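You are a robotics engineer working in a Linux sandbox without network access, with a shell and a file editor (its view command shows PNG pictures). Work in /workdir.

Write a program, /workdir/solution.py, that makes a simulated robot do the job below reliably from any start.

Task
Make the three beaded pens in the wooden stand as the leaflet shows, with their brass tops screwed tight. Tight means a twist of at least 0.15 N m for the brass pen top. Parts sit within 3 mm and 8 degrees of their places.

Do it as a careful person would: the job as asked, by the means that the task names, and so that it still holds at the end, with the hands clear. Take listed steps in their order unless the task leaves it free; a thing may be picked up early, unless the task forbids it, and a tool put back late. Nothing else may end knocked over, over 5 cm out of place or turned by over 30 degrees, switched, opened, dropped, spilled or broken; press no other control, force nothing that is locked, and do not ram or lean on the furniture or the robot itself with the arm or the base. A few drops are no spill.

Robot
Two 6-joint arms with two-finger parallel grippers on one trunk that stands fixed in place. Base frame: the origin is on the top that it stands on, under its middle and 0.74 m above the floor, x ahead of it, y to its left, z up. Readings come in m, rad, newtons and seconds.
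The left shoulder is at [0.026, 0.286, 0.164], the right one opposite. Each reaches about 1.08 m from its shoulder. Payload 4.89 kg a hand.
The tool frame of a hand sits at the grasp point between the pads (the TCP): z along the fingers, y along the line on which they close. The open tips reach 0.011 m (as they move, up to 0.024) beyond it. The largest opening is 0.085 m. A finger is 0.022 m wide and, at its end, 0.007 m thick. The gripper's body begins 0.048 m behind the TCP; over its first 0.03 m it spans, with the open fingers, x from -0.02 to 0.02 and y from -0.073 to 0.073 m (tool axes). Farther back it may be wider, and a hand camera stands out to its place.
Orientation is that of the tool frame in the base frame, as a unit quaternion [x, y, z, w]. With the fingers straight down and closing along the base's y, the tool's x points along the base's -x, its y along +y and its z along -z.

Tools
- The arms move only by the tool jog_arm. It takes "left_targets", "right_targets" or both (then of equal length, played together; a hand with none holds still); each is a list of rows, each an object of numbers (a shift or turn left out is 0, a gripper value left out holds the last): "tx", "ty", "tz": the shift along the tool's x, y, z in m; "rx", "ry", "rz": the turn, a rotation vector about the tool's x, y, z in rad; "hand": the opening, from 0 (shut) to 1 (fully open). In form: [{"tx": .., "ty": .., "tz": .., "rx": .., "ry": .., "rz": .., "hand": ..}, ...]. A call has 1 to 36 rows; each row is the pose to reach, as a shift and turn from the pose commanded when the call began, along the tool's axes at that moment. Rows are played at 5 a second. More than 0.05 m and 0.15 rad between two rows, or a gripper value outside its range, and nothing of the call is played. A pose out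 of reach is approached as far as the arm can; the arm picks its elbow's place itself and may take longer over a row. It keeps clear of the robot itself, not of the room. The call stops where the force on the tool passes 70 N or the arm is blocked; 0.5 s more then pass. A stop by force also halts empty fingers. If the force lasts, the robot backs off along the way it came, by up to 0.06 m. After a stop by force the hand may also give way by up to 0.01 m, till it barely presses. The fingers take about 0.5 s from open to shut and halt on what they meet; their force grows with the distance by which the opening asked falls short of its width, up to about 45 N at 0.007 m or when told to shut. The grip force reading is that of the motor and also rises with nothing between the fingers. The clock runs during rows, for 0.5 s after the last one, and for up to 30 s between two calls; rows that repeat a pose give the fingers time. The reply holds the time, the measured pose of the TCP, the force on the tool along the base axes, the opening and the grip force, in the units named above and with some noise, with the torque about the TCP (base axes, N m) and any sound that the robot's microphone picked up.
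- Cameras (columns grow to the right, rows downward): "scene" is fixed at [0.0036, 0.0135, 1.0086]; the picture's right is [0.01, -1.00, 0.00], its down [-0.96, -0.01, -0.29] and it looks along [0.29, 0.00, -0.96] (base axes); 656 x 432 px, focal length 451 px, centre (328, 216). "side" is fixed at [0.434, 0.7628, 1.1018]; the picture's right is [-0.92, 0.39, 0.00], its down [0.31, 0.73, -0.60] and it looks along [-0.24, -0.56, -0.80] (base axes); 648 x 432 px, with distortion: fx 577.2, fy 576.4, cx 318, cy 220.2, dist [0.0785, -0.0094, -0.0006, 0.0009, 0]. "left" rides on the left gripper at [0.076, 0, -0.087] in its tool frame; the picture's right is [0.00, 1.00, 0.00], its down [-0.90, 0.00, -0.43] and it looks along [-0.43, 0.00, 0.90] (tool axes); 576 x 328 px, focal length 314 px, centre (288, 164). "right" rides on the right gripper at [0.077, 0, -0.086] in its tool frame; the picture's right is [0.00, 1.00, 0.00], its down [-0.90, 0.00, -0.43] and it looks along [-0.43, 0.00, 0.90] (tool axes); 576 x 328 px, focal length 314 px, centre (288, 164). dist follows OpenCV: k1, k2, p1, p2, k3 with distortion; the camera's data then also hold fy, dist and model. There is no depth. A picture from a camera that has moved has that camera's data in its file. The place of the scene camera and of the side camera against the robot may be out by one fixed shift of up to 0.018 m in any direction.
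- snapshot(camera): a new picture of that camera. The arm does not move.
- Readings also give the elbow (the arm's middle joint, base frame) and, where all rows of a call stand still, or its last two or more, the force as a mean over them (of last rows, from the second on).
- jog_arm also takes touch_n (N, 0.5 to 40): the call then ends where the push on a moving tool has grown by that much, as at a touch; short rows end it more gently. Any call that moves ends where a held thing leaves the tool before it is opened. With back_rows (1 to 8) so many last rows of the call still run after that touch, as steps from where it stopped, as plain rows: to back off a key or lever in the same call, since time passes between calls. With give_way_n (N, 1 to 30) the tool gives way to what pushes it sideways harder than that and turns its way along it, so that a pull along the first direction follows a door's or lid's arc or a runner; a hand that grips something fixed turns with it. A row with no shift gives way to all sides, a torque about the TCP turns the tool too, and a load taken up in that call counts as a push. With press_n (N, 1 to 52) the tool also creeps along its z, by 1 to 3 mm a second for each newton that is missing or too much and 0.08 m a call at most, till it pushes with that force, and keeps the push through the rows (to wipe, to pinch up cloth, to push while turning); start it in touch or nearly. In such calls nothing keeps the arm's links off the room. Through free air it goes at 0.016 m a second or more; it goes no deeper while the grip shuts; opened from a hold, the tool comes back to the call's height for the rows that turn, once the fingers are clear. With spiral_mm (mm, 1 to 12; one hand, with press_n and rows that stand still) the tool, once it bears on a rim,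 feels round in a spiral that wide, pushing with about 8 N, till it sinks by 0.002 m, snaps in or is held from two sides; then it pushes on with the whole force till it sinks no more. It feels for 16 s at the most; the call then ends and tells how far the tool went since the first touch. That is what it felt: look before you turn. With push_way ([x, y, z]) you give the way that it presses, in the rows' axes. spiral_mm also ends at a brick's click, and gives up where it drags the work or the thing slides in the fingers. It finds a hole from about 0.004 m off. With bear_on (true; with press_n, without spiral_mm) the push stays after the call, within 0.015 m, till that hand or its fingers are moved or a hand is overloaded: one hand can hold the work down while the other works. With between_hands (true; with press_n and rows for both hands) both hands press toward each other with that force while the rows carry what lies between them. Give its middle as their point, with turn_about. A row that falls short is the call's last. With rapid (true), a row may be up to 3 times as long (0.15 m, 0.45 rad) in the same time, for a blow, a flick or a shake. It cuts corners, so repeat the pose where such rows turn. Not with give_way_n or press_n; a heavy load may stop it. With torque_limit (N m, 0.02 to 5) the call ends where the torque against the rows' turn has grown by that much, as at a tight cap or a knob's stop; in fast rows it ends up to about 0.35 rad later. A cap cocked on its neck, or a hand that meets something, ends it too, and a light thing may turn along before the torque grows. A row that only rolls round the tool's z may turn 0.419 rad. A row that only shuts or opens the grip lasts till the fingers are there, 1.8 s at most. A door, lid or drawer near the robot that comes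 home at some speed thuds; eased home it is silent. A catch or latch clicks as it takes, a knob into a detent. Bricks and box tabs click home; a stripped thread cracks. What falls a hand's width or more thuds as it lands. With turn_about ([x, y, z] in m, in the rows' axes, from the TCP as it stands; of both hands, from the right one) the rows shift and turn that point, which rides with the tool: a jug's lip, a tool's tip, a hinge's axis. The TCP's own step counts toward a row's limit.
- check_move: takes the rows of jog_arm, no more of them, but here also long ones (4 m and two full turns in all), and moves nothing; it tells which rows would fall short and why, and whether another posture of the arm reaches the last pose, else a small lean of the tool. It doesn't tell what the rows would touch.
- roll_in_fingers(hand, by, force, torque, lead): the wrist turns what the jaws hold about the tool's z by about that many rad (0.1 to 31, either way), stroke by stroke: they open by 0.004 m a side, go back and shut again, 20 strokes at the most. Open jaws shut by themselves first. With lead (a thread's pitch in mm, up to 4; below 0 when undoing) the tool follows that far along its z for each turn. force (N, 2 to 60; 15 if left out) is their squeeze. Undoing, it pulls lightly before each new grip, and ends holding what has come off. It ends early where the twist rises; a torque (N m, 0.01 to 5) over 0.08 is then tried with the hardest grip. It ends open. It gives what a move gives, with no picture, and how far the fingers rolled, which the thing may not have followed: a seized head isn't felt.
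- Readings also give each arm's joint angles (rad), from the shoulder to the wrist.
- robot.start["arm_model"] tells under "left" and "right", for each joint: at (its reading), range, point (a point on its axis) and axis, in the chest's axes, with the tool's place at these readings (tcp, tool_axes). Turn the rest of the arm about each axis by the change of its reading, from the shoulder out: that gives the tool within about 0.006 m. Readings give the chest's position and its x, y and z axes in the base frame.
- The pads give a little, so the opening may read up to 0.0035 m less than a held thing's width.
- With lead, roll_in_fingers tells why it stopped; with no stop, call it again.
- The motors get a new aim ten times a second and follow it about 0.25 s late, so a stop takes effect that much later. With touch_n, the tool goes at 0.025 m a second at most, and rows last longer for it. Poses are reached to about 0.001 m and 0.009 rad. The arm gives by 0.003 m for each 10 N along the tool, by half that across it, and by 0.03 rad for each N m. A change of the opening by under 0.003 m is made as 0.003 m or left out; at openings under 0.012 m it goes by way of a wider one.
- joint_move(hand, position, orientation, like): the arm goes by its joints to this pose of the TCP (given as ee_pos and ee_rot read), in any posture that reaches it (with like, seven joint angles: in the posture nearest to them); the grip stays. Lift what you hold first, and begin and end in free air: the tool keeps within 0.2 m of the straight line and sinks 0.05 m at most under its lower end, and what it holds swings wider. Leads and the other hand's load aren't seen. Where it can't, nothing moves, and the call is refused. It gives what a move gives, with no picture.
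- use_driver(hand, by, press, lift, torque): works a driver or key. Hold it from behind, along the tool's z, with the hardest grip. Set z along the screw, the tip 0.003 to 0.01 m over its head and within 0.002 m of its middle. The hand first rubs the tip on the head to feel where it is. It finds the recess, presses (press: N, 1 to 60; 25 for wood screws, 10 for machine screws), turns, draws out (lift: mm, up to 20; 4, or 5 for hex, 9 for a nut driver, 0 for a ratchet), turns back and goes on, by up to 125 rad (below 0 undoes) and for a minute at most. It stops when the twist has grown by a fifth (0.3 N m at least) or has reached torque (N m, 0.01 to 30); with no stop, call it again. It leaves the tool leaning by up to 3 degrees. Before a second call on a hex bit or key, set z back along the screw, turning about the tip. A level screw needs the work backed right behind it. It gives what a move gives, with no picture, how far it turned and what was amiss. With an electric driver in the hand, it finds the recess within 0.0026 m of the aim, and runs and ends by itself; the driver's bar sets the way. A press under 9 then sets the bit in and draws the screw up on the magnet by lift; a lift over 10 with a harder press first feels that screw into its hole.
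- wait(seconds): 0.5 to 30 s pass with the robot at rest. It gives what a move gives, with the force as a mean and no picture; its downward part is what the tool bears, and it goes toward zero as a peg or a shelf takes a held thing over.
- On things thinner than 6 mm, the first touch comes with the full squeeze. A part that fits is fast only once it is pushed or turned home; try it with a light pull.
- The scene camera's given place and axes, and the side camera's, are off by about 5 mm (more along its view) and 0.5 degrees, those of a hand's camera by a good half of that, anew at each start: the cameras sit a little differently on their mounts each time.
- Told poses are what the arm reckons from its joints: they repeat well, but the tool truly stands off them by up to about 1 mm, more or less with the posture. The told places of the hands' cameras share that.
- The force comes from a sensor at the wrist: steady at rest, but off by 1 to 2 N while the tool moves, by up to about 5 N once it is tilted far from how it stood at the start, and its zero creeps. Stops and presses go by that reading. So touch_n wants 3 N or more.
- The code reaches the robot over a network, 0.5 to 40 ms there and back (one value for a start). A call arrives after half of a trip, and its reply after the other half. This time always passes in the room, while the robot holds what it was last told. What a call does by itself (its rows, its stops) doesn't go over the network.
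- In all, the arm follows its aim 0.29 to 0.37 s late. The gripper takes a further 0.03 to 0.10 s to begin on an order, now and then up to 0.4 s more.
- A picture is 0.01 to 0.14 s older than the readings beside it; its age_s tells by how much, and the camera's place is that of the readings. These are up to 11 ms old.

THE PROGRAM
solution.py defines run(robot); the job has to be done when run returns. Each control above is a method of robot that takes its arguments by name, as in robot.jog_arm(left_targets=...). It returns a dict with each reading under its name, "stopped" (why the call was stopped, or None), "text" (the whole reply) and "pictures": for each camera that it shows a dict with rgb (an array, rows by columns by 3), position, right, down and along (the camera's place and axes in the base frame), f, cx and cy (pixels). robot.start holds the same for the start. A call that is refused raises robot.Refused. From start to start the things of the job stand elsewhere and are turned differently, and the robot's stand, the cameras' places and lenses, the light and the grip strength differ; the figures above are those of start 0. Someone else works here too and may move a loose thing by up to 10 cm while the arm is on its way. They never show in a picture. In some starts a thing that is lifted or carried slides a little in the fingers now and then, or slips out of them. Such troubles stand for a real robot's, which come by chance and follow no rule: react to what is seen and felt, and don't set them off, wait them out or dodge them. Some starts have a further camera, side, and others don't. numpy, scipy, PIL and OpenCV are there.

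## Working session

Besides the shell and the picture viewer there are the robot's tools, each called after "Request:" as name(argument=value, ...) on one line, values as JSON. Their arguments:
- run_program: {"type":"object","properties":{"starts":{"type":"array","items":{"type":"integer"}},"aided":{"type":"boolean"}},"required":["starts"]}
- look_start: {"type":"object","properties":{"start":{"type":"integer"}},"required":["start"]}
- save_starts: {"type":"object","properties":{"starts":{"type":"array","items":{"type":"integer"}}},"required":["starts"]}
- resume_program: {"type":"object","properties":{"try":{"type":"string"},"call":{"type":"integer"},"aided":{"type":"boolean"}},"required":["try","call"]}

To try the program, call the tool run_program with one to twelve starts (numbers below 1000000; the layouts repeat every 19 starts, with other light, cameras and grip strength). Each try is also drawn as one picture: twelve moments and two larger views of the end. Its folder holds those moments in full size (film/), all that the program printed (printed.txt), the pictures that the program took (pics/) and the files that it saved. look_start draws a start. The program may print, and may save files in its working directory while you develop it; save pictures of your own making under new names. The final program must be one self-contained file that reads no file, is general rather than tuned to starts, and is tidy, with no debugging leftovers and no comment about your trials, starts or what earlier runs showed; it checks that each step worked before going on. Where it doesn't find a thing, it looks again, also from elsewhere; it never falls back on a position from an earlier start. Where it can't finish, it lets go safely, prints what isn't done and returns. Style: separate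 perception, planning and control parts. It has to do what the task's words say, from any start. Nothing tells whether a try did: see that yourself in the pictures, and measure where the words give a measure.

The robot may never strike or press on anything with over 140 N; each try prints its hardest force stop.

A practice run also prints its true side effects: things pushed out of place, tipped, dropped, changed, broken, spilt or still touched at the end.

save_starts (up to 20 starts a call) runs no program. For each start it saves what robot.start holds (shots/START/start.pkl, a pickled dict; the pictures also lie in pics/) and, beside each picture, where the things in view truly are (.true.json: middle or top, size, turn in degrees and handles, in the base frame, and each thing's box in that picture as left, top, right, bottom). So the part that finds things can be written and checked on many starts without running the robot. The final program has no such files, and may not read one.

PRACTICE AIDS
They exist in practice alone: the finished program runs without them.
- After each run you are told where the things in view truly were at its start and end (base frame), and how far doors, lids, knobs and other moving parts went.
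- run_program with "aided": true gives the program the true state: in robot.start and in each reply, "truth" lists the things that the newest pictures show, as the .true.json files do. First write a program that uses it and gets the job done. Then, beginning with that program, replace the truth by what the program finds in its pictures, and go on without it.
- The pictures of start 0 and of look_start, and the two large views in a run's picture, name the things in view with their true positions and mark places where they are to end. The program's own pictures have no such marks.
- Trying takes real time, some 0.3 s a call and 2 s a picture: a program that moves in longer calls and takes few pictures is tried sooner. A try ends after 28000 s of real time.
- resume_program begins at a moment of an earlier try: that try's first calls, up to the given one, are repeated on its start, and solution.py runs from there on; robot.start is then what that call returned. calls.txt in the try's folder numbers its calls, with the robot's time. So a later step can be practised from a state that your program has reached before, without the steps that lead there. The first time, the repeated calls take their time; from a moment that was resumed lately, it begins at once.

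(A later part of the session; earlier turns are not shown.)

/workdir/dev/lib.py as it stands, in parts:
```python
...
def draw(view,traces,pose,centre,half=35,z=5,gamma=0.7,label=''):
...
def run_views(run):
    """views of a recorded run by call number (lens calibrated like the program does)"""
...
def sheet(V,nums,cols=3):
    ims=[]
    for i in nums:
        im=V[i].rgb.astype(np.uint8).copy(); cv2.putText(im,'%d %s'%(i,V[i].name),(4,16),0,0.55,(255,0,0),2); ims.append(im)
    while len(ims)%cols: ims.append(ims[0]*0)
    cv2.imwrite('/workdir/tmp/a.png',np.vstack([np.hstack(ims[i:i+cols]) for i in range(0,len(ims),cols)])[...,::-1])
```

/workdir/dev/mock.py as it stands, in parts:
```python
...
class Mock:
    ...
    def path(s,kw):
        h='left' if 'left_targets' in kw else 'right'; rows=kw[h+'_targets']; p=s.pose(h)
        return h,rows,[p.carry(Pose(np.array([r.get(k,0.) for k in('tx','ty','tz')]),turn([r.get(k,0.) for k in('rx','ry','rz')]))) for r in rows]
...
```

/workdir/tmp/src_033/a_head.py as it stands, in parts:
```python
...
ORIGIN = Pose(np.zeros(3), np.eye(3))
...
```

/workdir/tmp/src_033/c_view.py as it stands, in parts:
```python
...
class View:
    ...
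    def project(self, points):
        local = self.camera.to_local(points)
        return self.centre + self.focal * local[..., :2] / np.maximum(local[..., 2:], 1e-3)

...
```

```bash
cd /workdir; dev/L 033_start117 190 | sed -n 250,300p; dev/C 033_start117 596 600; echo; dev/L 033_start130 190 | sed -n 129,145p; cat dev/S
```

```text
  #537 t890 set_down 
  #537 t890 reaches brass top 440 left cost 0.8
  #546 t905 study_part brass top n2 [359.7 -37.0 7.9] tilt 119.9 sup 0.66 hits 50
  #546 t905 reaches brass top 440 right cost 7.5
  #551 t916 shift_of [0.7 0.3 0.0]
  #553 t920 feel_along right went 34.6 of 34.0 z 26.5 off [-0.8 0.0] F [-1.3, 0.1, 0.9] 
  #555 t922 as_gripped [0.9 -0.0 19.1] size_err[0.0 0.0 0.0]
  #556 t924 take right opening 15.5
  #559 t929 feel_along right went 27.5 of 32.0 z 29.2 off [-0.3 0.4] F [-1.6, 1.7, 1.2] stopped in row 13 
  #561 t932 set_down 
  #561 t932 reaches brass top 435 right cost 0.5
  #568 t940 study_part brass top n2 [360.0 -20.9 8.5] tilt 119.0 sup 0.71 hits 64
  #568 t940 reaches brass top 445 left cost 7.5
  #573 t951 shift_of [-0.4 -0.5 0.0]
  #575 t955 feel_along left went 33.6 of 34.0 z 27.5 off [-0.5 -0.1] F [0.8, -0.6, 0.1] 
  #577 t956 as_gripped [0.7 0.0 20.0] size_err[-0.7 -0.0 1.2]
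  #578 t958 take left opening 15.5
  #581 t969 feel_along left went 29.7 of 32.0 z 28.0 off [0.2 0.4] F [0.9, -0.6, 0.4] stopped in row 15 
  #583 t972 set_down 
  #583 t972 reaches brass top 435 right cost 1.0
  #592 t988 study_part brass top n2 [355.2 -20.1 7.4] tilt 2.9 sup 0.68 hits 50
  #592 t988 reaches brass top 861 right cost 0.0
  #595 t991 shift_of [0.2 -0.3 0.0]
  #597 t995 feel_along right went 34.0 of 34.0 z 26.2 off [-0.0 -0.5] F [-1.6, 0.4, 0.4] 
  #598 t996 take TROUBLE the fingers missed the brass top
  #625 t1029 fit_stand [247.9 10.2 0.0] tilt 0.0 sup 0.57 hits 199 d[-4.1 -1.8 0.0]
  #625 t1029 take_in 6 views; brass top [354.0 -20.0]
  #631 t1040 fit_stand [247.9 10.2 0.0] tilt 0.0 sup 0.43 hits 172 d[0.1 -0.0 0.0]
  #631 t1040 study_last brass top n2 [230.7 -52.4 149.2] tilt 0.0 sup 0.00 hits 0
  #631 t1040 study_last pink round bead n2 [231.0 -51.3 128.2] tilt 0.0 sup 0.60 hits 40
  #631 t1040 recount 2 -> 4
  #631 t1040 regroup 
  #631 t1040 reaches brass top 871 right cost 0.0
  #637 t1049 study_part brass top n2 [355.8 -19.9 8.4] tilt 113.0 sup 0.71 hits 54
  #637 t1049 reaches brass top 436 left cost 2.1
  #642 t1060 shift_of [-0.7 0.3 0.0]
  #644 t1064 feel_along left went 33.3 of 34.0 z 26.2 off [-0.2 -0.3] F [0.8, -0.1, 1.5] 
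  #646 t1065 as_gripped [-3.4 0.0 21.6] size_err[0.0 0.0 0.0]
  #647 t1067 take left opening 16.4
  #650 t1079 feel_along left went 30.7 of 32.0 z 24.4 off [-0.4 0.3] F [0.6, -0.2, 2.5] stopped in row 16 
  #652 t1082 set_down 
  #652 t1082 reaches brass top 830 right cost 0.0
  #661 t1097 study_part brass top n2 [360.1 -21.6 7.7] tilt 1.5 sup 0.82 hits 59
  #661 t1097 reaches brass top 903 right cost 0.0
  #664 t1101 shift_of [0.1 -0.1 0.0]
  #666 t1105 feel_along right went 33.2 of 34.0 z 27.0 off [-0.1 0.4] F [-1.7, 0.4, 0.5] 
  #668 t1106 as_gripped [0.2 0.0 18.8] size_err[-0.8 -0.0 1.1]
  #669 t1108 take right opening 16.0
  #675 t1115 study_held was [0.2 0.0 18.8] now [0.0 0.0 18.8] tilt 179.8 sup 0.76 hits 20
  #675 t1115 fit_stand [248.2 10.2 0.0] tilt 0.0 sup 0.46 hits 193 d[0.3 0.0 0.0]
  #675 t1115 study_last pink round bead n2 [231.2 -52.5 128.0] tilt 0.0 sup 0.46 hits 28
#596 jog_arm {'right_targets': "2 rows last {'tx': -0.0001, 'ty': 0.0003, 'tz': 0.0056}"}
   t 992.0 [0.3545, -0.0206, 0.0603] F [-1.3, 0.9, 1.0] T [-0.11, -0.18, -0.02] o 0.0237
#597 jog_arm {'right_targets': "12 rows last {'tx': 0.0004, 'ty': -0.0006, 'tz': 0.0341}", 'touch_n': 5.0}
   t 995.0 [0.3557, -0.0201, 0.0262] F [-1.6, 0.4, 0.4] T [-0.06, -0.25, -0.02] o 0.0237
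#598 jog_arm {'right_targets': '1 rows last {}'}
   t 996.0 [0.3557, -0.02, 0.0263] F [-1.5, 0.3, 1.0] T [-0.03, -0.23, -0.04] o 0.0188
#599 jog_arm {'right_targets': "1 rows last {'hand': 0.2931}"}
   t 997.0 [0.3557, -0.02, 0.0263] F [-1.2, 0.2, 0.8] T [-0.02, -0.18, -0.01] o 0.0252
#600 jog_arm {'right_targets': "9 rows last {'tx': 0.0001, 'ty': -0.0002, 'tz': -0.06}"}
   t 999.4 [0.3556, -0.0203, 0.0867] F [-1.2, 1.2, -0.1] T [-0.16, -0.18, -0.03] o 0.0252

  #321 t555 fit_stand [195.5 -32.0 0.0] tilt 0.0 sup 0.63 hits 163 d[-0.5 0.0 0.0]
  #321 t555 take_in 6 views; white disc bead [256.0 220.0], white disc bead [548.0 236.0], green faceted bead [94.0 270.0], brass top [230.0 -270.0], brass top [164.0 -190.0], brass top [56.
  #327 t569 fit_stand [194.0 -32.0 0.0] tilt 0.0 sup 0.49 hits 220 d[-1.4 -0.0 0.0]
  #327 t569 study_last teal faceted bead n2 [194.0 -31.6 103.0] tilt 0.0 sup 0.00 hits 0
  #327 t569 study_last pink pen n2 [194.2 -31.9 52.0] tilt 0.2 sup 0.85 hits 27
  #327 t569 recount 1 -> 1
  #327 t569 regroup 
  #327 t569 reaches teal faceted bead 220 left cost 2.5
  #333 t580 study_part teal faceted bead n2 [16.1 106.7 7.4] tilt 1.0 sup 0.87 hits 112
  #333 t580 reaches teal faceted bead 216 left cost 0.3
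  #336 t583 shift_of [-0.1 -0.4 0.0]
  #338 t588 feel_along left went 34.8 of 34.0 z 25.5 off [-0.5 -0.6] F [-0.1, -0.3, 0.3] 
  #340 t588 as_gripped [0.7 -0.1 18.5] size_err[0.7 0.1 -0.9]
  #341 t591 take left opening 20.0
  #347 t598 study_held was [0.7 -0.1 18.5] now [0.6 -0.0 18.4] tilt 179.6 sup 0.87 hits 52
  #347 t598 fit_stand [194.0 -31.4 0.0] tilt 0.0 sup 0.55 hits 232 d[-0.1 0.6 0.0]
  #347 t598 study_last pink pen n2 [193.7 -31.5 52.0] tilt 0.1 sup 0.91 hits 29
#!/usr/bin/env python3
import sys; sys.path.insert(0,'/workdir/dev')
from lib import *
V=run_views(sys.argv[1]); a,b=map(int,sys.argv[2:4]); n=[i for i in V.numbers if a<=i<=b]; print(n); sheet(V,n,3 if len(n)>4 else 2)
```

```bash
cd /workdir; cat src/f_close.py
```

```text
# =============================================================================
# Perception: close looks
# =============================================================================

BARE_STRETCH, BARE_ROD = (-0.005, PEN_SHOULDER - 0.018), PEN_SHOULDER + 0.008
PEN_LEANS = 0.02 * np.array([[0, -0.02, 0, 1, 0, 0], [0.02, 0, 0, 0, 1, 0]])
STEADY_SHIFTS, SLIDING_SHIFTS = (0.003, 0.0005, 0.0002), (0.002, 0.0005, 0.004)
PAD_MIDDLE = np.array([0.0, 0.0, 0.015])


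def facing_ends(view, shape, pose):
    """The open ends of a part that a view looks into."""
    return [end for end in shape.open_ends if end * pose.R[:, 2] @ unit(view.camera.p - pose.p) > 0.25]


def part_traces(views, kind, mouths=True):
    """What to look for of a bead or top: its outline and the mouths of its hole."""
    shape, insides = kind.shape, [view.likeness(kind.colour) for view in views]

    def traces(pose):
        found = [Trace(view, *silhouette(view, pose, shape.points), inside) for view, inside in zip(views, insides)]
        for view in views if mouths else ():
            for end in facing_ends(view, shape, pose):
                rim = circle(MOUTH_RADIUS, end * shape.half, shape.sides)
                found.append(Trace(view, *silhouette(view, pose, rim, 1.5), view.holes))
        return found

    return traces


def mouth_seen(views, shape, pose):
    """Whether a view shows a dark hole where a mouth of the part should be."""
    return any(sample(view.holes, view.project(pose.to_base(circle(0.0015, end * shape.half)))).mean() > 0.3
               for view in views for end in facing_ends(view, shape, pose))


def resting_attitudes(shape):
    """The ways in which a part may rest, to start a fit from."""
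    ways = spins_of(shape)
    if len(shape.open_ends) == 1:
        ways.append(turn([np.pi, 0, 0]))
    for tilt in shape.lies_at:
        ways += [turn_z(yaw) @ turn([tilt, 0, 0]) for yaw in np.arange(12) * np.pi / 6]
    return ways


def study_part(views, kind, place):
    """The best fit of a bead or top that lies near a place, in whatever attitude."""
    loose = freedom([0.005, 0.005, 0.003 if len(views) > 1 else 0.001])
    middle = fit_outlines(part_traces(views, kind, mouths=False), upright_at(place), loose, (14, 8, 4)).pose.p
    traces = part_traces(views, kind)
    ways = freedom([0.002, 0.002, 0.002 if len(views) > 1 else 0.001], [0.15, 0.15, 0.2])
    fits = [fit_outlines(traces, Pose(middle, R), ways, (5, 3, 2)) for R in resting_attitudes(kind.shape)]
    best = fit_outlines(traces, max(fits, key=merit_of).pose, ways, (3, 2, 2))
    if best.pose.R[2, 2] < 0 and len(kind.shape.open_ends) == 2:
        return best._replace(pose=Pose(best.pose.p, best.pose.R @ turn([np.pi, 0, 0])))
    return best


def side_trace(view, pose, radius, low, high, inside):
    """The two long edges of a cylinder on the axis of pose, between two heights on that axis."""
    across = unit(np.cross(UP, pose.to_local(view.camera.p)))
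    ends = view.project(pose.to_base([low * UP, high * UP, low * UP + radius * across]))
    normal = unit(ends[1] - ends[0])[::-1] * [1, -1]
    normal *= np.sign(normal @ (ends[2] - ends[0]))
    axis = np.outer(np.linspace(low, high, int(np.clip(length(ends[1] - ends[0]) / 2.5, 4, 24))), UP)
    return Trace(view, np.vstack([axis + radius * across, axis - radius * across]),
                 np.repeat([normal, -normal], len(axis), 0), inside)


def end_trace(view, pose, inside):
    """The arcs, facing a view, in which the paint on a pen's barrel ends."""
    facing = bearing(pose.to_local(view.camera.p))
    arc = BARREL.radius * np.array([heading(facing + angle) for angle in np.linspace(-0.8, 0.8, 8)])
    low, high = view.project(pose.to_base(np.outer(PEN_PAINT, UP)))
    return Trace(view, np.vstack([arc + height * UP for height in PEN_PAINT]),
                 np.repeat([unit(low - high), unit(high - low)], len(arc), 0), inside)


def paint_traces(views, kind, sides=True):
    """What to look for of the paint on a pen's barrel: its ends and its sides."""
    pairs = [(view, view.likeness(kind.colour)) for view in views]

    def traces(pose):
        flanks = [side_trace(view, pose, BARREL.radius, *PEN_PAINT, inside) for view, inside in pairs if sides]
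        return [end_trace(view, pose, inside) for view, inside in pairs] + flanks

    return traces


def fit_barrel(views, kind, guess, stretch, ways, reaches):
    """Fit a stretch of a pen's barrel. Its glossy sides mirror what is near, so it is rated by its middle's colour."""
    likenesses = [view.likeness(kind.colour) for view in views]
    insides = [(likeness + cv2.dilate(likeness, np.ones((1, 7)))) / 2 for likeness in likenesses]

    def traces(pose):
        return [side_trace(view, pose, BARREL.radius, *stretch, inside) for view, inside in zip(views, insides)]

    pose = fit_outlines(traces, guess, ways, reaches).pose
    middle = pose.to_base(np.outer(np.linspace(*stretch, 16), UP))
    colour = np.concatenate([sample(likeness, view.project(middle))[view.shows(middle)]
                             for view, likeness in zip(views, likenesses)])
    return Fit(pose, float(colour.sum()), len(colour))


def fit_rod(views, guess, low, ways, reaches):
    """Fit a pen's rod from a height on the pen to its end."""
    return fit_outlines(lambda pose: [side_trace(view, pose, ROD_RADIUS, low, PEN_END - 0.001, view.streaks)
                                      for view in views], guess, ways, reaches)


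def study_standing_pen(views, kind, guess):
    barrel = fit_barrel(views, kind, guess, BARE_STRETCH, freedom([0.006, 0.006, 0], [0.01, 0.01, 0]), (14, 8, 4, 2))
    ways = np.vstack([freedom([0.0005, 0.0005, 0]), PEN_LEANS])
    rod = fit_rod(views, barrel.pose, BARE_ROD, ways, (5, 3, 2))
    return barrel._replace(pose=rod.pose, hits=barrel.hits * (1 + rod.support))


def rod_contrast(views, pose):
    """How clearly a thin line shows where the rod of a lying pen should be."""
    rod, contrasts = pose.to_base(np.outer(np.linspace(PEN_SHOULDER + 0.012, PEN_END - 0.004, 12), UP)), []
    strip = rod[:, None] + np.outer(np.linspace(-0.004, 0.004, 9), unit(np.cross(pose.R[:, 2], UP)))
    for view in views:
        colours = sample(view.rgb, view.project(strip))
        from_sides = [np.linalg.norm(colours[:, 3:6] - colours[:, [side]], axis=-1) for side in (0, -1)]
        contrasts += list(np.minimum(*from_sides).max(1)[view.shows(strip).all(1)])
    return (sum(contrasts) + 15.0) / (len(contrasts) + 1)


def study_lying_pen(views, kind, guess):
    ways = freedom([0.004, 0.004, 0.008], [0.1, 0.1, 0], guess.R)
    fit = max((fit_outlines(paint_traces(views, kind), guess.moved(shift * guess.R[:, 2]), ways, (20, 12, 6, 3, 2))
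               for shift in (-0.016, -0.004, 0.008)), key=merit_of)
    reversed_pose = fit.pose.carry(Pose(sum(PEN_PAINT) * UP, turn([np.pi, 0, 0])))
    return fit._replace(pose=max(fit.pose, reversed_pose, key=lambda pose: rod_contrast(views, pose)))


def study_loose(views, thing):
    """The best fit of a loose thing near its supposed pose."""
    if thing.kind.shape is not BARREL:
        return study_part(views, thing.kind, thing.pose.p)
    return (study_standing_pen if thing.upright else study_lying_pen)(views, thing.kind, thing.pose)


def shift_of(view, thing):
    """How far a thing stands from where it was seen before; None if it is gone."""
    kind, pose = thing.kind, thing.pose
    if kind.shape is BARREL and thing.upright:
        ways = freedom([0, 0.002, 0], axes=view.hand.R)
        fit = max(fit_rod([view], pose, BARE_ROD, ways, (8, 4, 2)),
                  fit_barrel([view], kind, pose, BARE_STRETCH, ways, (8, 4, 2)), key=support_of)
    else:
        traces = (paint_traces if kind.shape is BARREL else part_traces)([view], kind)
        fit = fit_outlines(traces, pose, freedom([0.002, 0.002, 0]), (8, 4, 2, 2))
    return fit.pose.p - pose.p if fit.support > 0.4 else None


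def spins_of(shape):
    return [turn_z(spin) for spin in ((0, 0.35, 0.7) if shape is FACETED else (0,))]


def fit_held_part(views, held, shifts):
    """Fit a bead or top between the fingers, which may be off by shifts along the tool's axes.

    The outline of a top tells too little of its tilt, so that is kept as it was gripped.
    """
    views, shape = [view.in_hand() for view in views], held.kind.shape
    ways = freedom(shifts, [0, 0, 0] if shape is TOP else [0.02 if shape is FACETED else 0.1, 0.12, 0.2])
    return max((fit_outlines(part_traces(views, held.kind), Pose(held.pose.p, held.pose.R @ spin), ways,
                             (10, 5, 3, 2, 2)) for spin in spins_of(shape)), key=merit_of)


def fit_held_pen(view, held):
    """Fit a pen between the fingers, where it may have slid along the pads and swivelled."""
    views = [view.in_hand()]
    sides = fit_barrel(views, held.kind, held.pose, (PEN_POINT + 0.015, 0.02),
                       freedom([0, 0.0003, 0], [0.005, 0, 0], held.pose.R @ leaning(held.pose.R[1], np.eye(3)[1])),
                       (6, 3, 2))
    swivel = np.array([0, 0.06, 0])
    ways = np.vstack([freedom([0.001, 0, 0.003]), [*np.cross(swivel, held.pose.p - PAD_MIDDLE), *swivel]])
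    ends = fit_outlines(paint_traces(views, held.kind, sides=False), sides.pose, ways, (14, 8, 4, 2))
    return sides._replace(pose=ends.pose) if ends.support > 0.3 else sides


def as_gripped(view, thing):
    """A thing as the fingers hold it that have just shut on it: midway, and straight if it has straight sides."""
    p, R = view.hand.inverse().carry(thing.pose)
    if thing.kind.shape not in (ROUND, DISC):
        R = leaning(R[:, 2] * [1, 0, 1], R[:, 2]) @ R
    held = Load(thing.kind, Pose(p * [1, 0, 1], R))
    if thing.kind.shape is not BARREL:
        steady, by_size = (fit_held_part([view], held, shifts) for shifts in (STEADY_SHIFTS, SLIDING_SHIFTS))
        if steady.support > 0.5 and length(steady.pose.p - held.pose.p) < 0.002:
            held.pose, held.size_error = steady.pose, by_size.pose.p - steady.pose.p
    return held


def study_held(view, held):
    """The fit, in the tool frame, of a part between the fingers. If it has slid, its size tells how far off it is."""
    if held.kind.shape is BARREL:
        return fit_held_pen(view, held)
    fit = fit_held_part([view], held, STEADY_SHIFTS)
    if length(fit.pose.p - held.pose.p) < 0.0008:
        return fit
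    fit = fit_held_part([view], held, SLIDING_SHIFTS)
    return fit._replace(pose=fit.pose.moved(-held.size_error))


def study_stacked(views, kind, place, depth_doubt=0.0005):
    """The fit of a bead or top that sits on a rod near a place."""
    ways = freedom([0.003, 0.003, depth_doubt], [0, 0, 0.3 * (kind.shape is FACETED)])
    traces = part_traces(views, kind, mouths=False)
    return max((fit_outlines(traces, Pose(place, spin), ways, (10, 5, 3, 2)) for spin in spins_of(kind.shape)),
               key=merit_of)


def stack_height(beads):
    """The top of some beads on a pen, above the middle of its barrel."""
    return PEN_SHOULDER + sum(2 * kind.shape.half for kind in beads)


def study_seated(views, socket, kind, bare):
    """The fit of the barrel of a pen in the stand, where it may lean."""
    return fit_barrel(views, kind, upright_at([*socket[:2], SEATED_PEN_HEIGHT]),
                      BARE_STRETCH if bare else (-0.005, 0.014),
                      np.vstack([PEN_LEANS, freedom([0.0006, 0.0006, 0])]), (6, 3, 2))


def lean_toward(socket, point):
    """The attitude of a pen in a socket whose axis passes through a point."""
    return leaning(point - [*socket[:2], SEATED_PEN_HEIGHT - 0.02])


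def study_last(views, socket, stack, depth_doubt=0.0005):
    """The fit of the last part of a stack, and the height on the pen at which its middle belongs."""
    fit = study_seated(views, socket, stack[0], len(stack) == 1)
    if len(stack) == 1:
        rod = fit_rod(views, fit.pose, BARE_ROD, freedom([0.001, 0.001, 0]), (5, 3, 2))
        clearer = max(fit, rod, key=support_of) if rod.support > 0.15 else rod  # An empty socket looks like a barrel.
        return clearer._replace(pose=rod.pose), 0.0
    last = stack[-1].shape
    height = PEN_END - TOP_RESTS_BY + last.half if last is TOP else stack_height(stack[1:]) - last.half
    return study_stacked(views, stack[-1], fit.pose.to_base(height * UP), depth_doubt), height


def last_in_place(views, socket, stack):
    fit, _ = study_last(views, socket, stack, 0.003 if stack[-1].shape is TOP else 0.0005)
    return fit.support > 0.4 and fit.hits > 6


def beads_in_place(views, socket, stack):
    """Whether the uppermost bead of a finished pen, half hidden by the top, sits as high as the others hold it."""
    return study_last(views, socket, stack[:-1])[0].support > 0.25


def study_rod(views, socket, stack):
    """The pose of a pen with its beads in the stand; None if it is not seen there."""
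    fit, height = study_last(views, socket, stack)
    if fit.support < 0.3:
        return None
    if not height:
        return fit.pose
    R, low = lean_toward(socket, fit.pose.p), min(stack_height(stack[1:]) + 0.006, PEN_END - 0.005)
    return fit_rod(views, Pose(fit.pose.p - R @ (height * UP), R), low, freedom([0.0004, 0.0004, 0]), (2, 2)).pose


def study_top(views, socket, stack):
    """The pose of the top on a pen, with z along the pen; None if it is not seen there."""
    fit, _ = study_last(views, socket, stack, 0.003)
    return Pose(fit.pose.p, lean_toward(socket, fit.pose.p)) if fit.support > 0.45 and fit.hits > 20 else None


def barrel_aside(view, kind, place):
    """How far a pen's barrel stands from a place, along the line on which the fingers close; or None."""
    fit = fit_barrel([view], kind, upright_at(place), (-0.012, 0.015),
                     freedom([0, 0.003, 0], [0.02, 0, 0], view.hand.R), (12, 6, 3, 2))
    return fit.pose.p - place if fit.support > 0.4 else None
```

```bash
cd /workdir; dev/L 033_start117 190 | sed -n 236,251p; sed -n 1,250p src/q_plan.py
```

```text
  #505 t830 shift_of [-0.4 0.8 0.0]
  #507 t834 feel_along left went 34.4 of 34.0 z 28.9 off [-0.4 0.4] F [0.5, 0.0, -0.8] 
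  #509 t835 as_gripped [-5.1 -0.1 20.8] size_err[-0.8 -0.0 0.9]
  #510 t837 take left opening 16.0
  #513 t848 feel_along left went 30.4 of 32.0 z 24.7 off [0.0 0.3] F [0.1, -0.5, -0.1] stopped in row 16 
  #515 t851 set_down 
  #515 t851 reaches brass top 865 right cost 0.0
  #524 t866 study_part brass top n2 [360.3 -59.6 8.1] tilt 160.4 sup 0.80 hits 91
  #524 t866 reaches brass top 414 right cost 8.0
  #527 t871 shift_of [-0.4 -0.3 0.0]
  #529 t875 feel_along right went 34.3 of 34.0 z 27.1 off [0.2 0.3] F [-1.2, 0.8, 0.7] 
  #531 t876 as_gripped [-0.4 -0.1 20.7] size_err[-1.1 0.1 1.7]
  #532 t878 take right opening 16.0
  #535 t887 feel_along right went 30.0 of 32.0 z 25.8 off [0.0 -0.2] F [-1.9, -0.3, 1.6] stopped in row 16 
  #537 t890 set_down 
  #537 t890 reaches brass top 440 left cost 0.8
# =============================================================================
# Planning: grasps, looks and placings
# =============================================================================

YAWS = np.arange(24) * np.pi / 12
PEN_GRIP, LYING_PEN_GRIP = 0.049, 0.028
LOOK_OPENING = 0.040
PRESS_RUN_UP = 0.04


def best_first(rated):
    """The options of (cost, option) pairs, the cheapest first."""
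    return [option for _, option in sorted(rated, key=lambda pair: pair[0])]


def obstacles_of(scene, skip=(), ground=True):
    """What is in the way. skip lists things, and numbers of stacks, that the hand is to touch."""
    if scene.leaflet is None:
        return Obstacles(boxes=[(ORIGIN.moved([0.7, 0, 0]), np.array([0.42, 1.0, 0.275]))])
    found = Obstacles(boxes=[
        (scene.leaflet.carry(LEAFLET_SHEET).moved([0.012, 0, 0]), LEAFLET_HALF + [0.016, 0.008, 0.006]),
        (scene.leaflet.moved([WALL_BEHIND_LEAFLET + 0.5, 0, 0]), np.array([0.5, 2.0, 2.0])),
        *((ORIGIN.moved([0, side * (TABLE_SIZE[1] / 2 + 0.5), 0]), np.array([2.0, 0.5, 2.0])) for side in (1, -1))])
    if ground:
        found.boxes.append((ORIGIN.moved(-0.5 * UP), np.array([2.0, 2.0, 0.5])))
    if scene.stand is not None:
        found.boxes.append((scene.stand, STAND_HALF + [0.001, 0.001, 0.022]))
    for board in scene.boards:
        if ground or not any(isinstance(thing, Thing) and scene.floor(thing.pose.p) > 0 for thing in skip):
            found.boxes.append((board.pose, BOARD_HALF + [0.0005, 0.0005, 0.004]))
        for peg in board.pose.to_base(board.pegs):
            found.rods += [(peg, peg + (COLLAR_HEIGHT - 0.003) * UP, 0.0045), (peg, peg + PIN_HEIGHT * UP, 0.0015)]
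        for holder in board.pose.to_base(board.holders):
            found.rods.append((holder, holder + (HOLDER_HEIGHT - 0.005) * UP, 0.0115))
    for thing in scene.loose:
        if thing not in skip:
            ends = (PEN_POINT, PEN_END) if thing.kind.shape is BARREL else (0, 0)
            found.rods.append((*thing.pose.to_base(np.outer(ends, UP)), thing.kind.shape.radius + 0.0015))
    for index, stack in enumerate(scene.stacks):
        if stack and index not in skip:
            foot = scene.above(index, SEATED_PEN_HEIGHT)
            found.rods += [(foot, foot + (PEN_END + 0.007 * (BRASS_TOP in stack)) * UP, 0.009)]
            if len(stack) > 1:
                found.rods += [(foot + (PEN_SHOULDER + 0.01) * UP, foot + stack_height(stack[1:4]) * UP, 0.015)]
    return found


def load_balls(held):
    """Balls that cover a held thing, whose pose is given in the tool frame."""
    if held is None:
        return np.empty((0, 4))
    if held.kind.shape is BARREL:
        return ball_row(*held.pose.to_base(np.outer((PEN_POINT + 0.004, PEN_END), UP)), 0.006, 16)
    return np.array([[*held.pose.p, held.kind.shape.radius + 0.002]])


def parks(side):
    """Places for an idle hand, from the usual one to those farther out of the way."""
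    return [Pose(np.array([x, y * side, z]), attitude(yaw * side))
            for x, y, z, yaw in ((0.34, 0.42, 0.36, 0.0), (0.20, 0.56, 0.40, 1.0),
                                 (0.46, 0.34, 0.42, 0.0), (0.42, 0.17, 0.58, 0.0), (0.40, 0.03, 0.60, -0.5))]


def survey_poses(side, round_, wide):
    """Poses from which a hand's camera covers its half of the work place, or with wide, of the whole table.

    Each round looks from a little elsewhere.
    """
    stations = [(0.31, 0.38, 1.57), (0.31, 0.20, 1.57), (0.31, 0.02, 1.57)]
    if wide:
        stations += [(0.12, 0.13, 1.57), (0.12, 0.13, -2.6), (0.26, 0.10, -2.6), (0.36, 0.16, -1.0),
                     (0.42, 0.40, -0.5), (0.26, 0.50, 1.57), (0.10, 0.55, -1.57)]
    shift, swing = 0.02 * np.sin(1.3 * round_), 0.3 * np.sin(2.2 * round_)
    return [Pose(np.array([x + shift, y * side, 0.32]), attitude((yaw + swing) * side)) for x, y, yaw in stations]


class Grasp(NamedTuple):
    """A tool pose that takes a thing, the opening to come with, and the way back from it to start from."""
    pose: Pose
    opening: float
    back: np.ndarray
    cost: float


def tool_at(centre, R, offset, beyond, width):
    """The tool pose with a part's centre between the pads: off their middle, and before their tips."""
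    return Pose(centre - R @ [offset, 0, tip_reach(width) - beyond], R)


def upright_grasps(thing):
    shape, axis = thing.kind.shape, thing.pose.R[:, 2]
    lean = leaning(axis)
    if shape is BARREL:
        for yaw in YAWS:
            yield Grasp(Pose(thing.pose.to_base(PEN_GRIP * UP), lean @ attitude(yaw)), 0.026, 0.085 * axis, 0.0)
        return
    for spin, pitch in itertools.product(YAWS, (0, 0.3, -0.3, 0.52, -0.52)):
        R = lean @ attitude(bearing(thing.pose.R[:, 0]) + spin, pitch)
        wide_way = shape is FACETED and np.cos(6 * spin) > -0.9
        for offset, beyond in itertools.product((0, 0.003, -0.003, 0.0055, -0.0055), (0.0065, 0.005, 0.0032)):
            pose = tool_at(thing.pose.p, R, offset, beyond, shape.width)
            cost = 6 * abs(pitch) + 200 * abs(offset) + 200 * (0.0065 - beyond) + 1.5 * wide_way
            yield Grasp(pose, 2 * shape.radius + 0.008, 0.04 * axis, cost)
            yield Grasp(pose, 2 * shape.radius + 0.0045, 0.04 * axis, cost + 0.5)


def deep_grasps(thing):
    """Grasps of a part on a peg that bear a hard pull: the finger tips reach nearly down to the board."""
    shape = thing.kind.shape
    for yaw, pitch, offset, height in itertools.product(
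            YAWS, (0, 0.15, -0.15), (0, 0.003, -0.003), (0.0098, 0.012)):
        R = attitude(yaw, pitch)
        pose = tool_at(thing.pose.p, R, offset, 0.0, shape.width)
        depth = (pose.to_base(tip_corners(shape.width))[:, 2].min() - height) / np.cos(pitch)
        cost = 25 * abs(pitch) + 400 * abs(offset) + 1500 * (height - 0.0098)
        yield Grasp(pose.moved(depth * R[:, 2]), 2 * shape.radius + 0.011, 0.04 * UP, cost)


def set_down_pitch(held):
    """The pitch at which a held part is best set down, and what that costs.

    A bead or top is stood up if the wrist can swing it far enough. Otherwise it is laid on its side, as a pen is.
    """
    shape, options = held.kind.shape, []
    for pitch in np.radians(np.arange(-45, 46, 5)):
        R = attitude(0, pitch)
        tilt = angle_between(R @ held.pose.R[:, 2], UP)
        if len(shape.open_ends) == 2:
            tilt = min(tilt, np.pi - tilt)
        lowest = (R @ held.pose.p)[2] - shape.reach(R @ held.pose.R, -UP)
        drop = max(lowest - (tip_corners(shape.width) @ R.T)[:, 2].min() + 0.0005, 0)
        stands = tilt < 0.45 and shape is not BARREL
        miss = (tilt / 0.2) ** 2 if stands else 25 + ((tilt - 1.55) / 0.25) ** 2
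        options.append((miss + (drop / 0.003) ** 2, pitch))
    cost, pitch = min(options)
    return pitch, cost


def righting_grasps(thing):
    """Grasps of a fallen bead or top: best those from which the wrist sets it up, or else such as serve to move it."""
    shape, axis = thing.kind.shape, thing.pose.R[:, 2]
    yaws = bearing(axis) + np.array([0, np.pi]) if np.sin(thing.tilt) > 0.25 else YAWS[::2]
    attitudes = [(attitude(yaw, pitch), 0) for yaw in yaws for pitch in np.radians(np.arange(-45, 46, 9))]
    attitudes += [(attitude(yaw), 5) for yaw in YAWS]
    for (R, askew), offset, beyond in itertools.product(attitudes, (0, 0.003, -0.003, 0.006, -0.006), (0.005, 0.0035)):
        pose = tool_at(thing.pose.p, R, offset, beyond, shape.width)
        _, cost = set_down_pitch(Thing(thing.kind, pose.inverse().carry(thing.pose)))
        cost = 0.3 * cost + askew + 60 * abs(offset) + 200 * (0.005 - beyond)
        yield Grasp(pose, shape.width + (0.012 if askew else 0.008), 0.04 * UP, cost)


def points_away(pen_pose, tool_axes):
    """Whether a pen points far enough along the fingers to be stood in a socket."""
    return angle_between(-pen_pose.R[:, 2], tool_axes[:, 2]) < 1.0


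def lying_pen_grasps(thing):
    """Grasps of a pen that lies: best slanting toward its point, or else such as serve to move it."""
    axis, heights = thing.pose.R[:, 2], (LYING_PEN_GRIP, 0.02, 0.01, 0, -0.012, -0.026)
    for height, flip, pitch, bite in itertools.product(
            heights, (0, np.pi), np.radians([-45, -36, -18, 0]), (0.0032, 0.006)):
        R = attitude(bearing(axis) + flip, pitch)
        offset = (PAD_HALF_WIDTH + bite * np.sin(pitch)) * np.sign(pitch)
        pose = tool_at(thing.pose.to_base(height * UP), R, offset, bite * np.cos(pitch), BARREL.width)
        placeable = points_away(thing.pose, R) and not flip
        if height >= 0.02 or not placeable:
            cost = 50 * (LYING_PEN_GRIP - height) - pitch / 2 if placeable else 8 + 50 * abs(height) - pitch
            yield Grasp(pose, 0.018, 0.04 * UP, cost + 300 * (0.006 - bite))


def clear_grasps(scene, thing, stuck):
    """For each attitude of the hand, the best grasp of a thing that leaves room for the fingers."""
    fallen_grasps = lying_pen_grasps if thing.kind.shape is BARREL else righting_grasps
    grasps = list((deep_grasps if stuck else upright_grasps if thing.upright else fallen_grasps)(thing))
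    everything, beside = (obstacles_of(scene, [thing], ground).around(thing.pose.p, 0.2) for ground in (True, False))
    kept = []
    for opening in {grasp.opening for grasp in grasps}:
        group = [grasp for grasp in grasps if grasp.opening == opening]
        shut = hand_balls(thing.kind.shape.width)
        balls = carried(np.vstack([hand_balls(opening), shut[shut[:, 2] > 0.01]]), [grasp.pose for grasp in group])
        for grasp, hard, soft in zip(group, everything.gaps(balls).min(1), beside.gaps(balls).min(1)):
            if hard > 0.0004:
                crowding = 2 * np.exp(-soft / 0.002) + 0.5 * np.exp(-soft / 0.012)
                kept.append(grasp._replace(cost=grasp.cost + crowding))
    worst_first = sorted(kept, key=lambda grasp: -grasp.cost)
    return list({grasp.pose.R.tobytes(): grasp for grasp in worst_first}.values())


class Reach(NamedTuple):
    """A grasp, the hand that makes it, and where the other hand waits."""
    hand: str
    park: Pose
    grasp: Grasp

    def resembles(self, reach):
        return (self.hand == reach.hand and length(self.park.p - reach.park.p) < 0.01
                and length(turn_between(self.grasp.pose.R, reach.grasp.pose.R)) < 0.29)


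def tightness(gap):
    """The cost of a small gap within the robot, where the arm may refuse to go."""
    return 2 * np.exp((0.018 - np.maximum(gap, 0)) / 0.008)


def room_beside(arms, hand, state, obstacles, place):
    """The room of a hand while the other one waits at a place."""
    return Room(arms, hand, state, HandState(place, LOOK_OPENING), obstacles)


def leverage(board, press, pull):
    """What share of a force that presses a board down at one place can pull at another before the board tips."""
    insets = [BOARD_HALF[:2] + np.outer((1, -1), board.to_local(place)[:2]) for place in (press, pull)]
    return (insets[0] / np.maximum(insets[1], 0.001)).min()


def board_presses(arms, hand, scene, thing):
    """Tool poses in which shut fingers hold a board down beside a thing on it, leaning away, as (cost, pose)."""
    board, found = scene.board_near(thing.pose.p).pose, []
    room = room_beside(arms, hand, HandState(ORIGIN, 0.0), obstacles_of(scene), parks(-arms[hand].side)[0])
    puller = Obstacles(rods=[(thing.pose.p + 0.12 * UP, thing.pose.p + 0.3 * UP, 0.045)])
    for yaw in YAWS:
        costs, poses = [], []
        for apart, swing, pitch in itertools.product(
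                (0.04, 0.05, 0.065, 0.08, 0.1), (0, 0.5, -0.5), (0.35, 0.5, 0.7, -0.45, -0.7, -0.9)):
            spot = thing.pose.p - apart * heading(yaw)
            share = leverage(board, spot, thing.pose.p)
            if share > 0.3:
                R = attitude(yaw + swing + np.pi * (pitch < 0), pitch)
                tip = min(tip_corners(0.0) @ R.T, key=lambda corner: corner[2])
                poses.append(Pose(spot - tip, R).at_height(2 * BOARD_HALF[2] - tip[2]))
                costs.append(18 * max(0.65 - share, 0) + 0.5 * abs(swing))
        if poses:
            passed = [pose.moved(rise * UP) for pose in poses for rise in (0.008, 0.02, PRESS_RUN_UP)]
            things, robot = (gap.reshape(-1, 3).min(1) for gap in room.gaps(passed))
            costs = tightness(robot) + costs
            order = np.argsort(costs + tightness(puller.gaps(carried(room.hand, poses)).min(1)))
            found += [(costs[k], poses[k]) for k in order if things[k] > 0.005 and robot[k] > Room.ROBOT_MARGIN][:5]
    return found


def reaches(arms, scene, thing, present, stuck=False):
    """Ways to take a thing, the best first; present holds the hands' poses.

    For a thing that is stuck on its board, the other hand is not parked but holds that board down.
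    """
    grasps, obstacles, rated = clear_grasps(scene, thing, stuck), obstacles_of(scene, [thing]), []
    poses = [pose for grasp in grasps for pose in (grasp.pose, grasp.pose.moved(grasp.back))]
    for hand in HANDS if grasps else ():
        q = arms[hand].joints([present[hand], *poses[::2]])
        effort = 0.04 * np.abs(q[1:, 5] - q[0, 5]) + np.maximum(-arms[hand].side * thing.pose.p[1], 0)
```

```bash
cd /workdir; dev/L 033_start117 190 | sed -n 230,236p; cat > tmp/crop.py <<'E'
import sys; sys.path.insert(0,'/workdir/dev')
from lib import *
V=run_views(sys.argv[1])
out=[]
for a in sys.argv[2:]:
    n,x,y,z=map(float,a.split(',')); n=max(i for i in V.numbers if i<=n); v=V[n] if hasattr(V,'__getitem__') else V(n)
    u=v.project(np.array([[x,y,z]])/1000)[0]; im=np.clip(v.shot.picture['rgb'] if hasattr(v,'shot') else v.rgb*255,0,255).astype('uint8')
    c=cv2.resize(cv2.getRectSubPix(im,(90,90),(float(u[0]),float(u[1]))),(270,270),interpolation=cv2.INTER_CUBIC); cv2.putText(c,str(n),(3,16),0,.55,(255,0,0),2); out.append(c)
while len(out)%5: out.append(np.zeros_like(out[0]))
cv2.imwrite('/workdir/tmp/a.png',np.vstack([np.hstack(out[i:i+5]) for i in range(0,len(out),5)])[...,::-1])
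E
sed -n 1,200p dev/lib.py; sed -n 250,380p src/q_plan.py
```

```text
  #490 t806 feel_along right went 6.0 of 7.5 z 167.7 off [0.1 -0.3] F [-1.3, 0.1, 0.6] stopped in row 10 
  #493 t808 study_last brass top n1 [248.1 10.2 148.3] tilt 0.0 sup 0.84 hits 29
  #493 t808 add DONE brass top cpu 116
  #493 t808 reaches brass top 35 right cost 2.6
  #500 t819 study_part brass top n2 [242.6 -139.5 7.3] tilt 87.7 sup 0.69 hits 53
  #500 t819 reaches brass top 59 left cost 3.3
  #505 t830 shift_of [-0.4 0.8 0.0]
import glob,sys,os
sys.path.insert(0,os.path.dirname(__file__))
exec(compile(''.join(open(f).read() for f in sorted(glob.glob('/workdir/src/*.py'))),'lib','exec'))
from data import data,records,pic
from mont import mont
def mkview(v,lens=None,balls=np.empty((0,4))): return View(Shot(v['pic'],Pose(v['p'],v['R']),v['opening'],balls),lens)
def draw(view,traces,pose,centre,half=35,z=5,gamma=0.7,label=''):
    c=np.round(view.project(centre)).astype(int); o=c-half
    im=np.pad(view.rgb.astype(np.uint8),((400,400),(400,400),(0,0)))[o[1]+400:o[1]+400+2*half,o[0]+400:o[0]+400+2*half]
    im=cv2.resize((255*(im/255.)**gamma).astype(np.uint8),None,fx=z,fy=z,interpolation=cv2.INTER_CUBIC)
    for t in traces:
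        if t.view is not view: continue
        for u in view.project(pose.to_base(t.points)): cv2.circle(im,tuple(((u-o+.5)*z).astype(int)),1,(0,255,0),-1)
    cv2.putText(im,label,(2,12),0,0.42,(255,255,0),1)
    return im
def kind_of(name):
    name=name.strip('+')
    if 'top' in name: return BRASS_TOP
    c,f,_=name.split()
    return pen('navy' if c=='blue' else c) if f=='beadable' else bead(c,f)
import pickle
def lenses(d):
    if 'L' not in d:
        key=repr(d['start']['left_ee_pos'])
        try: C=pickle.load(open('/workdir/tmp/lenses.pkl','rb'))
        except OSError: C={}
        if key not in C:
            C[key]={}
            for h in HANDS:
                vs=[v for v in d['views'] if v['hand']==h and v['kind']=='survey']
                l=calibrate([Shot(v['pic'],Pose(v['p'],v['R']),v['opening']) for v in vs])
                C[key][h]=(tuple(l.mount),l.cast)
            pickle.dump(C,open('/workdir/tmp/lenses.pkl','wb'))
        d['L']={h:Lens(Pose(*m),c) for h,(m,c) in C[key].items()}
    return d['L']
def views_of(d,kind=None,hand=None):
    out=[]
    for v in d['views']:
        if kind in (None,v['kind']) and hand in (None,v['hand']):
            V=mkview(v,lenses(d)[v['hand']]); V.raw=v; out.append(V)
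    return out
def edgepts(t,pose,reach=2):
    uv=t.view.project(pose.to_base(t.points)); o,c,s=find_edges(t,uv,reach)
    return (uv+o[:,None]*t.normals)[c>0.2]
def hulldist(V,pose,pts,E):
    h=cv2.convexHull(V.project(pose.to_base(pts)).astype(np.float32),returnPoints=False)[:,0]
    uv=V.project(pose.to_base(pts))[h]; s=np.roll(uv,-1,0)-uv; ok=np.linalg.norm(s,axis=1)>1e-6
    n=unit(s[ok])[:,::-1]*[1,-1]
    return (E@n.T-(uv[ok]*n).sum(1)).max(1)
def ortho(V,pose,xr,yr,res=0.00025,grid=0.01,gamma=.8):
    xs=np.arange(*xr,res); ys=np.arange(*yr,res)[::-1]
    P=pose.to_base(np.stack([*np.meshgrid(xs,ys),np.zeros((len(ys),len(xs)))],-1))
    im=(255*(cv2.remap(V.rgb.astype(np.uint8),V.project(P).astype(np.float32),None,cv2.INTER_CUBIC)/255.)**gamma).astype(np.uint8)
    if grid:
        for x in np.arange(np.ceil(xr[0]/grid)*grid,xr[1],grid):
            i=int(round((x-xr[0])/res)); im[::4,min(i,im.shape[1]-1)]=(0,0,255); cv2.putText(im,'%d'%round(x*1000),(i+1,10),0,0.35,(0,0,255))
        for y in np.arange(np.ceil(yr[0]/grid)*grid,yr[1],grid):
            i=len(ys)-1-int(round((y-yr[0])/res)); im[max(i,0),::4]=(0,0,255); cv2.putText(im,'%d'%round(y*1000),(1,i-1),0,0.35,(0,0,255))
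    return im
def survey_views(d):
    vs=[]; arms={h:Arm(h,d['start']) for h in HANDS}
    for v in d['views']:
        if v['kind']!='survey': continue
        r=v['reading']
        B=np.vstack([arms[h].link_balls(arms[h].joints([Pose(np.array(r[h+'_ee_pos']),Rotation.from_quat(r[h+'_ee_rot']).as_matrix())]))[0][0] for h in HANDS])
        V=mkview(v,lenses(d)[v['hand']],B); V.raw=v; vs.append(V)
    return vs
def run_views(run):
    """views of a recorded run by call number (lens calibrated like the program does)"""
    r=records('/workdir/runs/'+run); last=r[0][2]; S={}
    for i,(n,kw,rep) in enumerate(r):
        if isinstance(rep,dict) and 'left_ee_pos' in rep: last=rep
        if n=='snapshot':
            c,p=pic(rep); S[i]=(c,Shot(p,Pose(np.array(last[c+'_ee_pos']),Rotation.from_quat(last[c+'_ee_rot']).as_matrix()),last[c+'_opening']),rep.get('truth'))
    f='/workdir/tmp/lens_%s.pkl'%run
    if not os.path.exists(f):
        L={h:calibrate([s for c,s,_ in S.values() if c==h][:3]) for h in HANDS}
        pickle.dump({h:(tuple(l.mount),l.cast) for h,l in L.items()},open(f,'wb'))
    L={h:Lens(Pose(*m),c) for h,(m,c) in pickle.load(open(f,'rb')).items()}
    class Lazy(dict):
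        def __missing__(s,i):
            V=View(S[i][1],L[S[i][0]]); V.truth=S[i][2]; V.name=S[i][0]; s[i]=V; return V
    out=Lazy(); out.numbers=list(S); return out
def sheet(V,nums,cols=3):
    ims=[]
    for i in nums:
        im=V[i].rgb.astype(np.uint8).copy(); cv2.putText(im,'%d %s'%(i,V[i].name),(4,16),0,0.55,(255,0,0),2); ims.append(im)
    while len(ims)%cols: ims.append(ims[0]*0)
    cv2.imwrite('/workdir/tmp/a.png',np.vstack([np.hstack(ims[i:i+cols]) for i in range(0,len(ims),cols)])[...,::-1])
        effort = 0.04 * np.abs(q[1:, 5] - q[0, 5]) + np.maximum(-arms[hand].side * thing.pose.p[1], 0)
        state = HandState(ORIGIN, grasps[0].opening if stuck else thing.kind.shape.width)
        waits = [(0.2 * rank, park) for rank, park in enumerate(parks(-arms[hand].side))]
        for bother, park in board_presses(arms, other(hand), scene, thing) if stuck else waits:
            room = room_beside(arms, hand, state, obstacles, park)
            things, robot = (gap.reshape(-1, 2).min(1) for gap in room.gaps(poses))
            costs = effort + bother + tightness(robot)
            rated += [(grasps[k].cost + costs[k], Reach(hand, park, grasps[k]))
                      for k in np.flatnonzero((things > 0) & (robot > Room.ROBOT_MARGIN))]
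    return best_first(rated)


def look_poses(room, place, near, taken=()):
    """Tool poses that show a place from close by and from another side than the tool poses taken, the best first."""
    def side_of(pose):
        return unit((pose.to_base(CAMERA_PLACE) - place)[:2])

    poses = [Pose(place + rise * UP + ahead * heading(yaw), attitude(yaw))
             for rise in (0.052, 0.09, 0.14, 0.2) for ahead in (0.0, 0.04, -0.04) for yaw in YAWS]
    things, robot = room.gaps(poses)
    free = (things > Room.TRAVEL_MARGIN) & (robot > Room.ROBOT_MARGIN)
    poses, rated = list(itertools.compress(poses, free)), []
    if not poses:
        return []
    rolls = room.arm.joints([near, *poses])[:, 5]
    for pose, roll, gap, sight in zip(poses, rolls[1:], robot[free], room.sights(poses, place)):
        apart = min((angle_between(side_of(pose), side_of(before)) for before in taken), default=np.pi)
        away, slant = pose.p - place, angle_between(pose.to_base(CAMERA_PLACE) - place, UP)
        if sight > 0.003:
            rated.append((10 * away[2] + 12 * length(away[:2]) + 6 * max(0.4 - slant, 0) + 0.1 * abs(roll - rolls[0])
                          + 3 * max(1 - apart, 0) + tightness(gap) + 3 * max(1 - sight / 0.015, 0), pose))
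    return best_first(rated)


def aligned(held, place, axis, yaw):
    """The tool pose that puts a held thing's middle at a place, with its axis along axis."""
    R = leaning(axis) @ attitude(yaw) @ leaning(-UP, held.pose.R[:, 2])
    return Pose(place - R @ held.pose.p, R)


def placing_yaws(room, held, place, rise, near):
    """The yaws at which a held thing can be brought straight down to a place, the best first."""
    poses = [aligned(held, place + height * UP, UP, yaw) for yaw in YAWS for height in np.linspace(0, rise, 4)]
    things, robot = (gap.reshape(-1, 4).min(1) for gap in room.gaps(poses))
    rolls = room.arm.joints([near, *poses[::4]])[:, 5]
    costs = np.exp(-things / 0.006) + 0.05 * np.abs(rolls[1:] - rolls[0]) + tightness(robot)
    return [YAWS[k] for k in np.argsort(costs) if things[k] > 0.003 and robot[k] > Room.ROBOT_MARGIN]


def set_down_poses(room, held, spot, foresight):
    """Tool poses that set a held part on a spot of the table, the roomiest first.

    With foresight, the hand must also have room to take the part again, slanting toward its foot.
    """
    shape, (pitch, _) = held.kind.shape, set_down_pitch(held)
    outline = np.vstack([tip_corners(shape.width), held.pose.to_base(shape.points)])
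    height = -(outline @ attitude(0, pitch).T)[:, 2].min()
    poses = [Pose(spot - R @ held.pose.p, R).at_height(height) for R in (attitude(yaw, pitch) for yaw in YAWS)]
    passed = [pose.moved(rise * UP) for rise in (0.012, 0.05) for pose in poses]
    for part in (pose.carry(held.pose) for pose in poses) if foresight else ():
        grip = part.to_base(LYING_PEN_GRIP * UP * (shape is BARREL)) + 0.02 * UP
        passed.append(tool_at(grip, attitude(bearing(part.R[:, 2]), -np.pi / 4), 0.0, 0.0, shape.width))
    things, robot = (gap.reshape(-1, len(YAWS)).min(0) for gap in room.gaps(passed))
    return [poses[k] for k in np.argsort(-np.minimum(robot, 0.05) - things)
            if things[k] > 0.008 and robot[k] > 2 * Room.ROBOT_MARGIN]


def free_spots(scene, near):
    """Open places on the table within easy reach; first come those that are roomy and near to a place."""
    spots = np.array(list(itertools.product(np.arange(0.22, 0.46, 0.02), np.arange(-0.42, 0.43, 0.02), [0])))
    room = obstacles_of(scene, ground=False).gaps(spots @ np.eye(3, 4) + [0, 0, 0.008, 0.04])
    return best_first((length(spot - near) - 5 * gap, spot) for spot, gap in zip(spots, room) if gap > 0)


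class Teamwork(NamedTuple):
    """One hand's hold on a pen's barrel, and the yaws between which the other can turn its top."""
    holder: str
    hold: Pose
    yaws: tuple


HOLD_HEIGHT, HOLD_OPENING, HOLD_RUN_UP = 0.064, 0.028, 0.05
SCREW_OPENING = TOP.width + 0.009


def screw_pose(centre, axis, yaw):
    return tool_at(centre, leaning(axis) @ attitude(yaw), 0.0, 0.0065, TOP.width)


def turning_range(room, centre, axis):
    """The widest run of yaws, high to low, through which a hand can turn a top."""
    yaws = np.arange(-2 * np.pi, 2 * np.pi, np.pi / 12)
    poses = [screw_pose(centre, axis, yaw) for yaw in yaws[:24]]
    things, robot = room.gaps(poses + [pose.moved(0.04 * UP) for pose in poses])
    free = np.tile(((things > 0.004) & (robot > Room.ROBOT_MARGIN)).reshape(2, -1).all(0), 2)
    roll = np.tile(room.arm.joints(poses)[:, 5], 2)
    best, first = (0.0, 0.0), 0
    for k in range(len(yaws)):
        if not free[k]:
            first = k + 1
        elif k and abs(roll[k] - roll[k - 1]) > 1:
            first = k
        elif k > first and yaws[k] - yaws[first] > best[0] - best[1]:
            best = (yaws[k], yaws[first])
    return best


def teamworks(arms, scene, index):
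    """Ways to hold the pen in a socket and to turn its top, the best first."""
    obstacles = obstacles_of(scene, [index])
    barrel, top = scene.above(index, HOLD_HEIGHT), scene.above(index, ROD_END_HEIGHT + 0.005)
    yaws = bearing(scene.stand.R[:, 0]) + np.arange(48) * np.pi / 24
    rated = []
    for holder, pitch, yaw in itertools.product(HANDS, np.radians([48, 52, 55, 58, 62]), yaws):
        turner = other(holder)
        hold = tool_at(barrel, attitude(yaw, pitch), 0.0, 0.0105, BARREL.width)
        away = HandState(parks(arms[turner].side)[0], SCREW_OPENING)
        room = Room(arms, holder, HandState(hold, HOLD_OPENING), away, obstacles)
        gap = room.clearance(line(hold, hold.moved(-HOLD_RUN_UP * hold.R[:, 2]), 0.025))
        if gap < 0.001:
            continue
        high, low = turning_range(Room(arms, turner, away, HandState(hold, BARREL.width), obstacles), top, UP)
        if high - low > 1.0:
            cost = 4 / (high - low) + 2 * np.exp(-gap / 0.004) + 2 * (np.radians(62) - pitch)
            rated.append((cost, Teamwork(holder, hold, (high, low))))
    return best_first(rated)
```

```bash
cd /workdir; cat > tmp/crop.py <<'E'
import sys; sys.path.insert(0,'/workdir/dev')
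from lib import *
V=run_views(sys.argv[1]); out=[]
for a in sys.argv[2:]:
    lo,hi,x,y,z=map(float,a.split(','))
    for n in V.numbers:
        if lo<=n<=hi: out.append(draw(V[n],[],ORIGIN,np.array([x,y,z])/1000,half=36,z=3,label='%d %s'%(n,V[n].name)))
while len(out)%6: out.append(np.zeros_like(out[0]))
cv2.imwrite('/workdir/tmp/a.png',np.vstack([np.hstack(out[i:i+6]) for i in range(0,len(out),6)])[...,::-1])
E
python3 tmp/crop.py 033_start117 495,509,242.6,-139.5,7.5 516,531,360.3,-59.6,8 538,555,359.7,-37,8 562,577,360,-20.9,8 584,597,355.2,-20,8 632,646,355.8,-19.9,8
```

```text
(no output)
```

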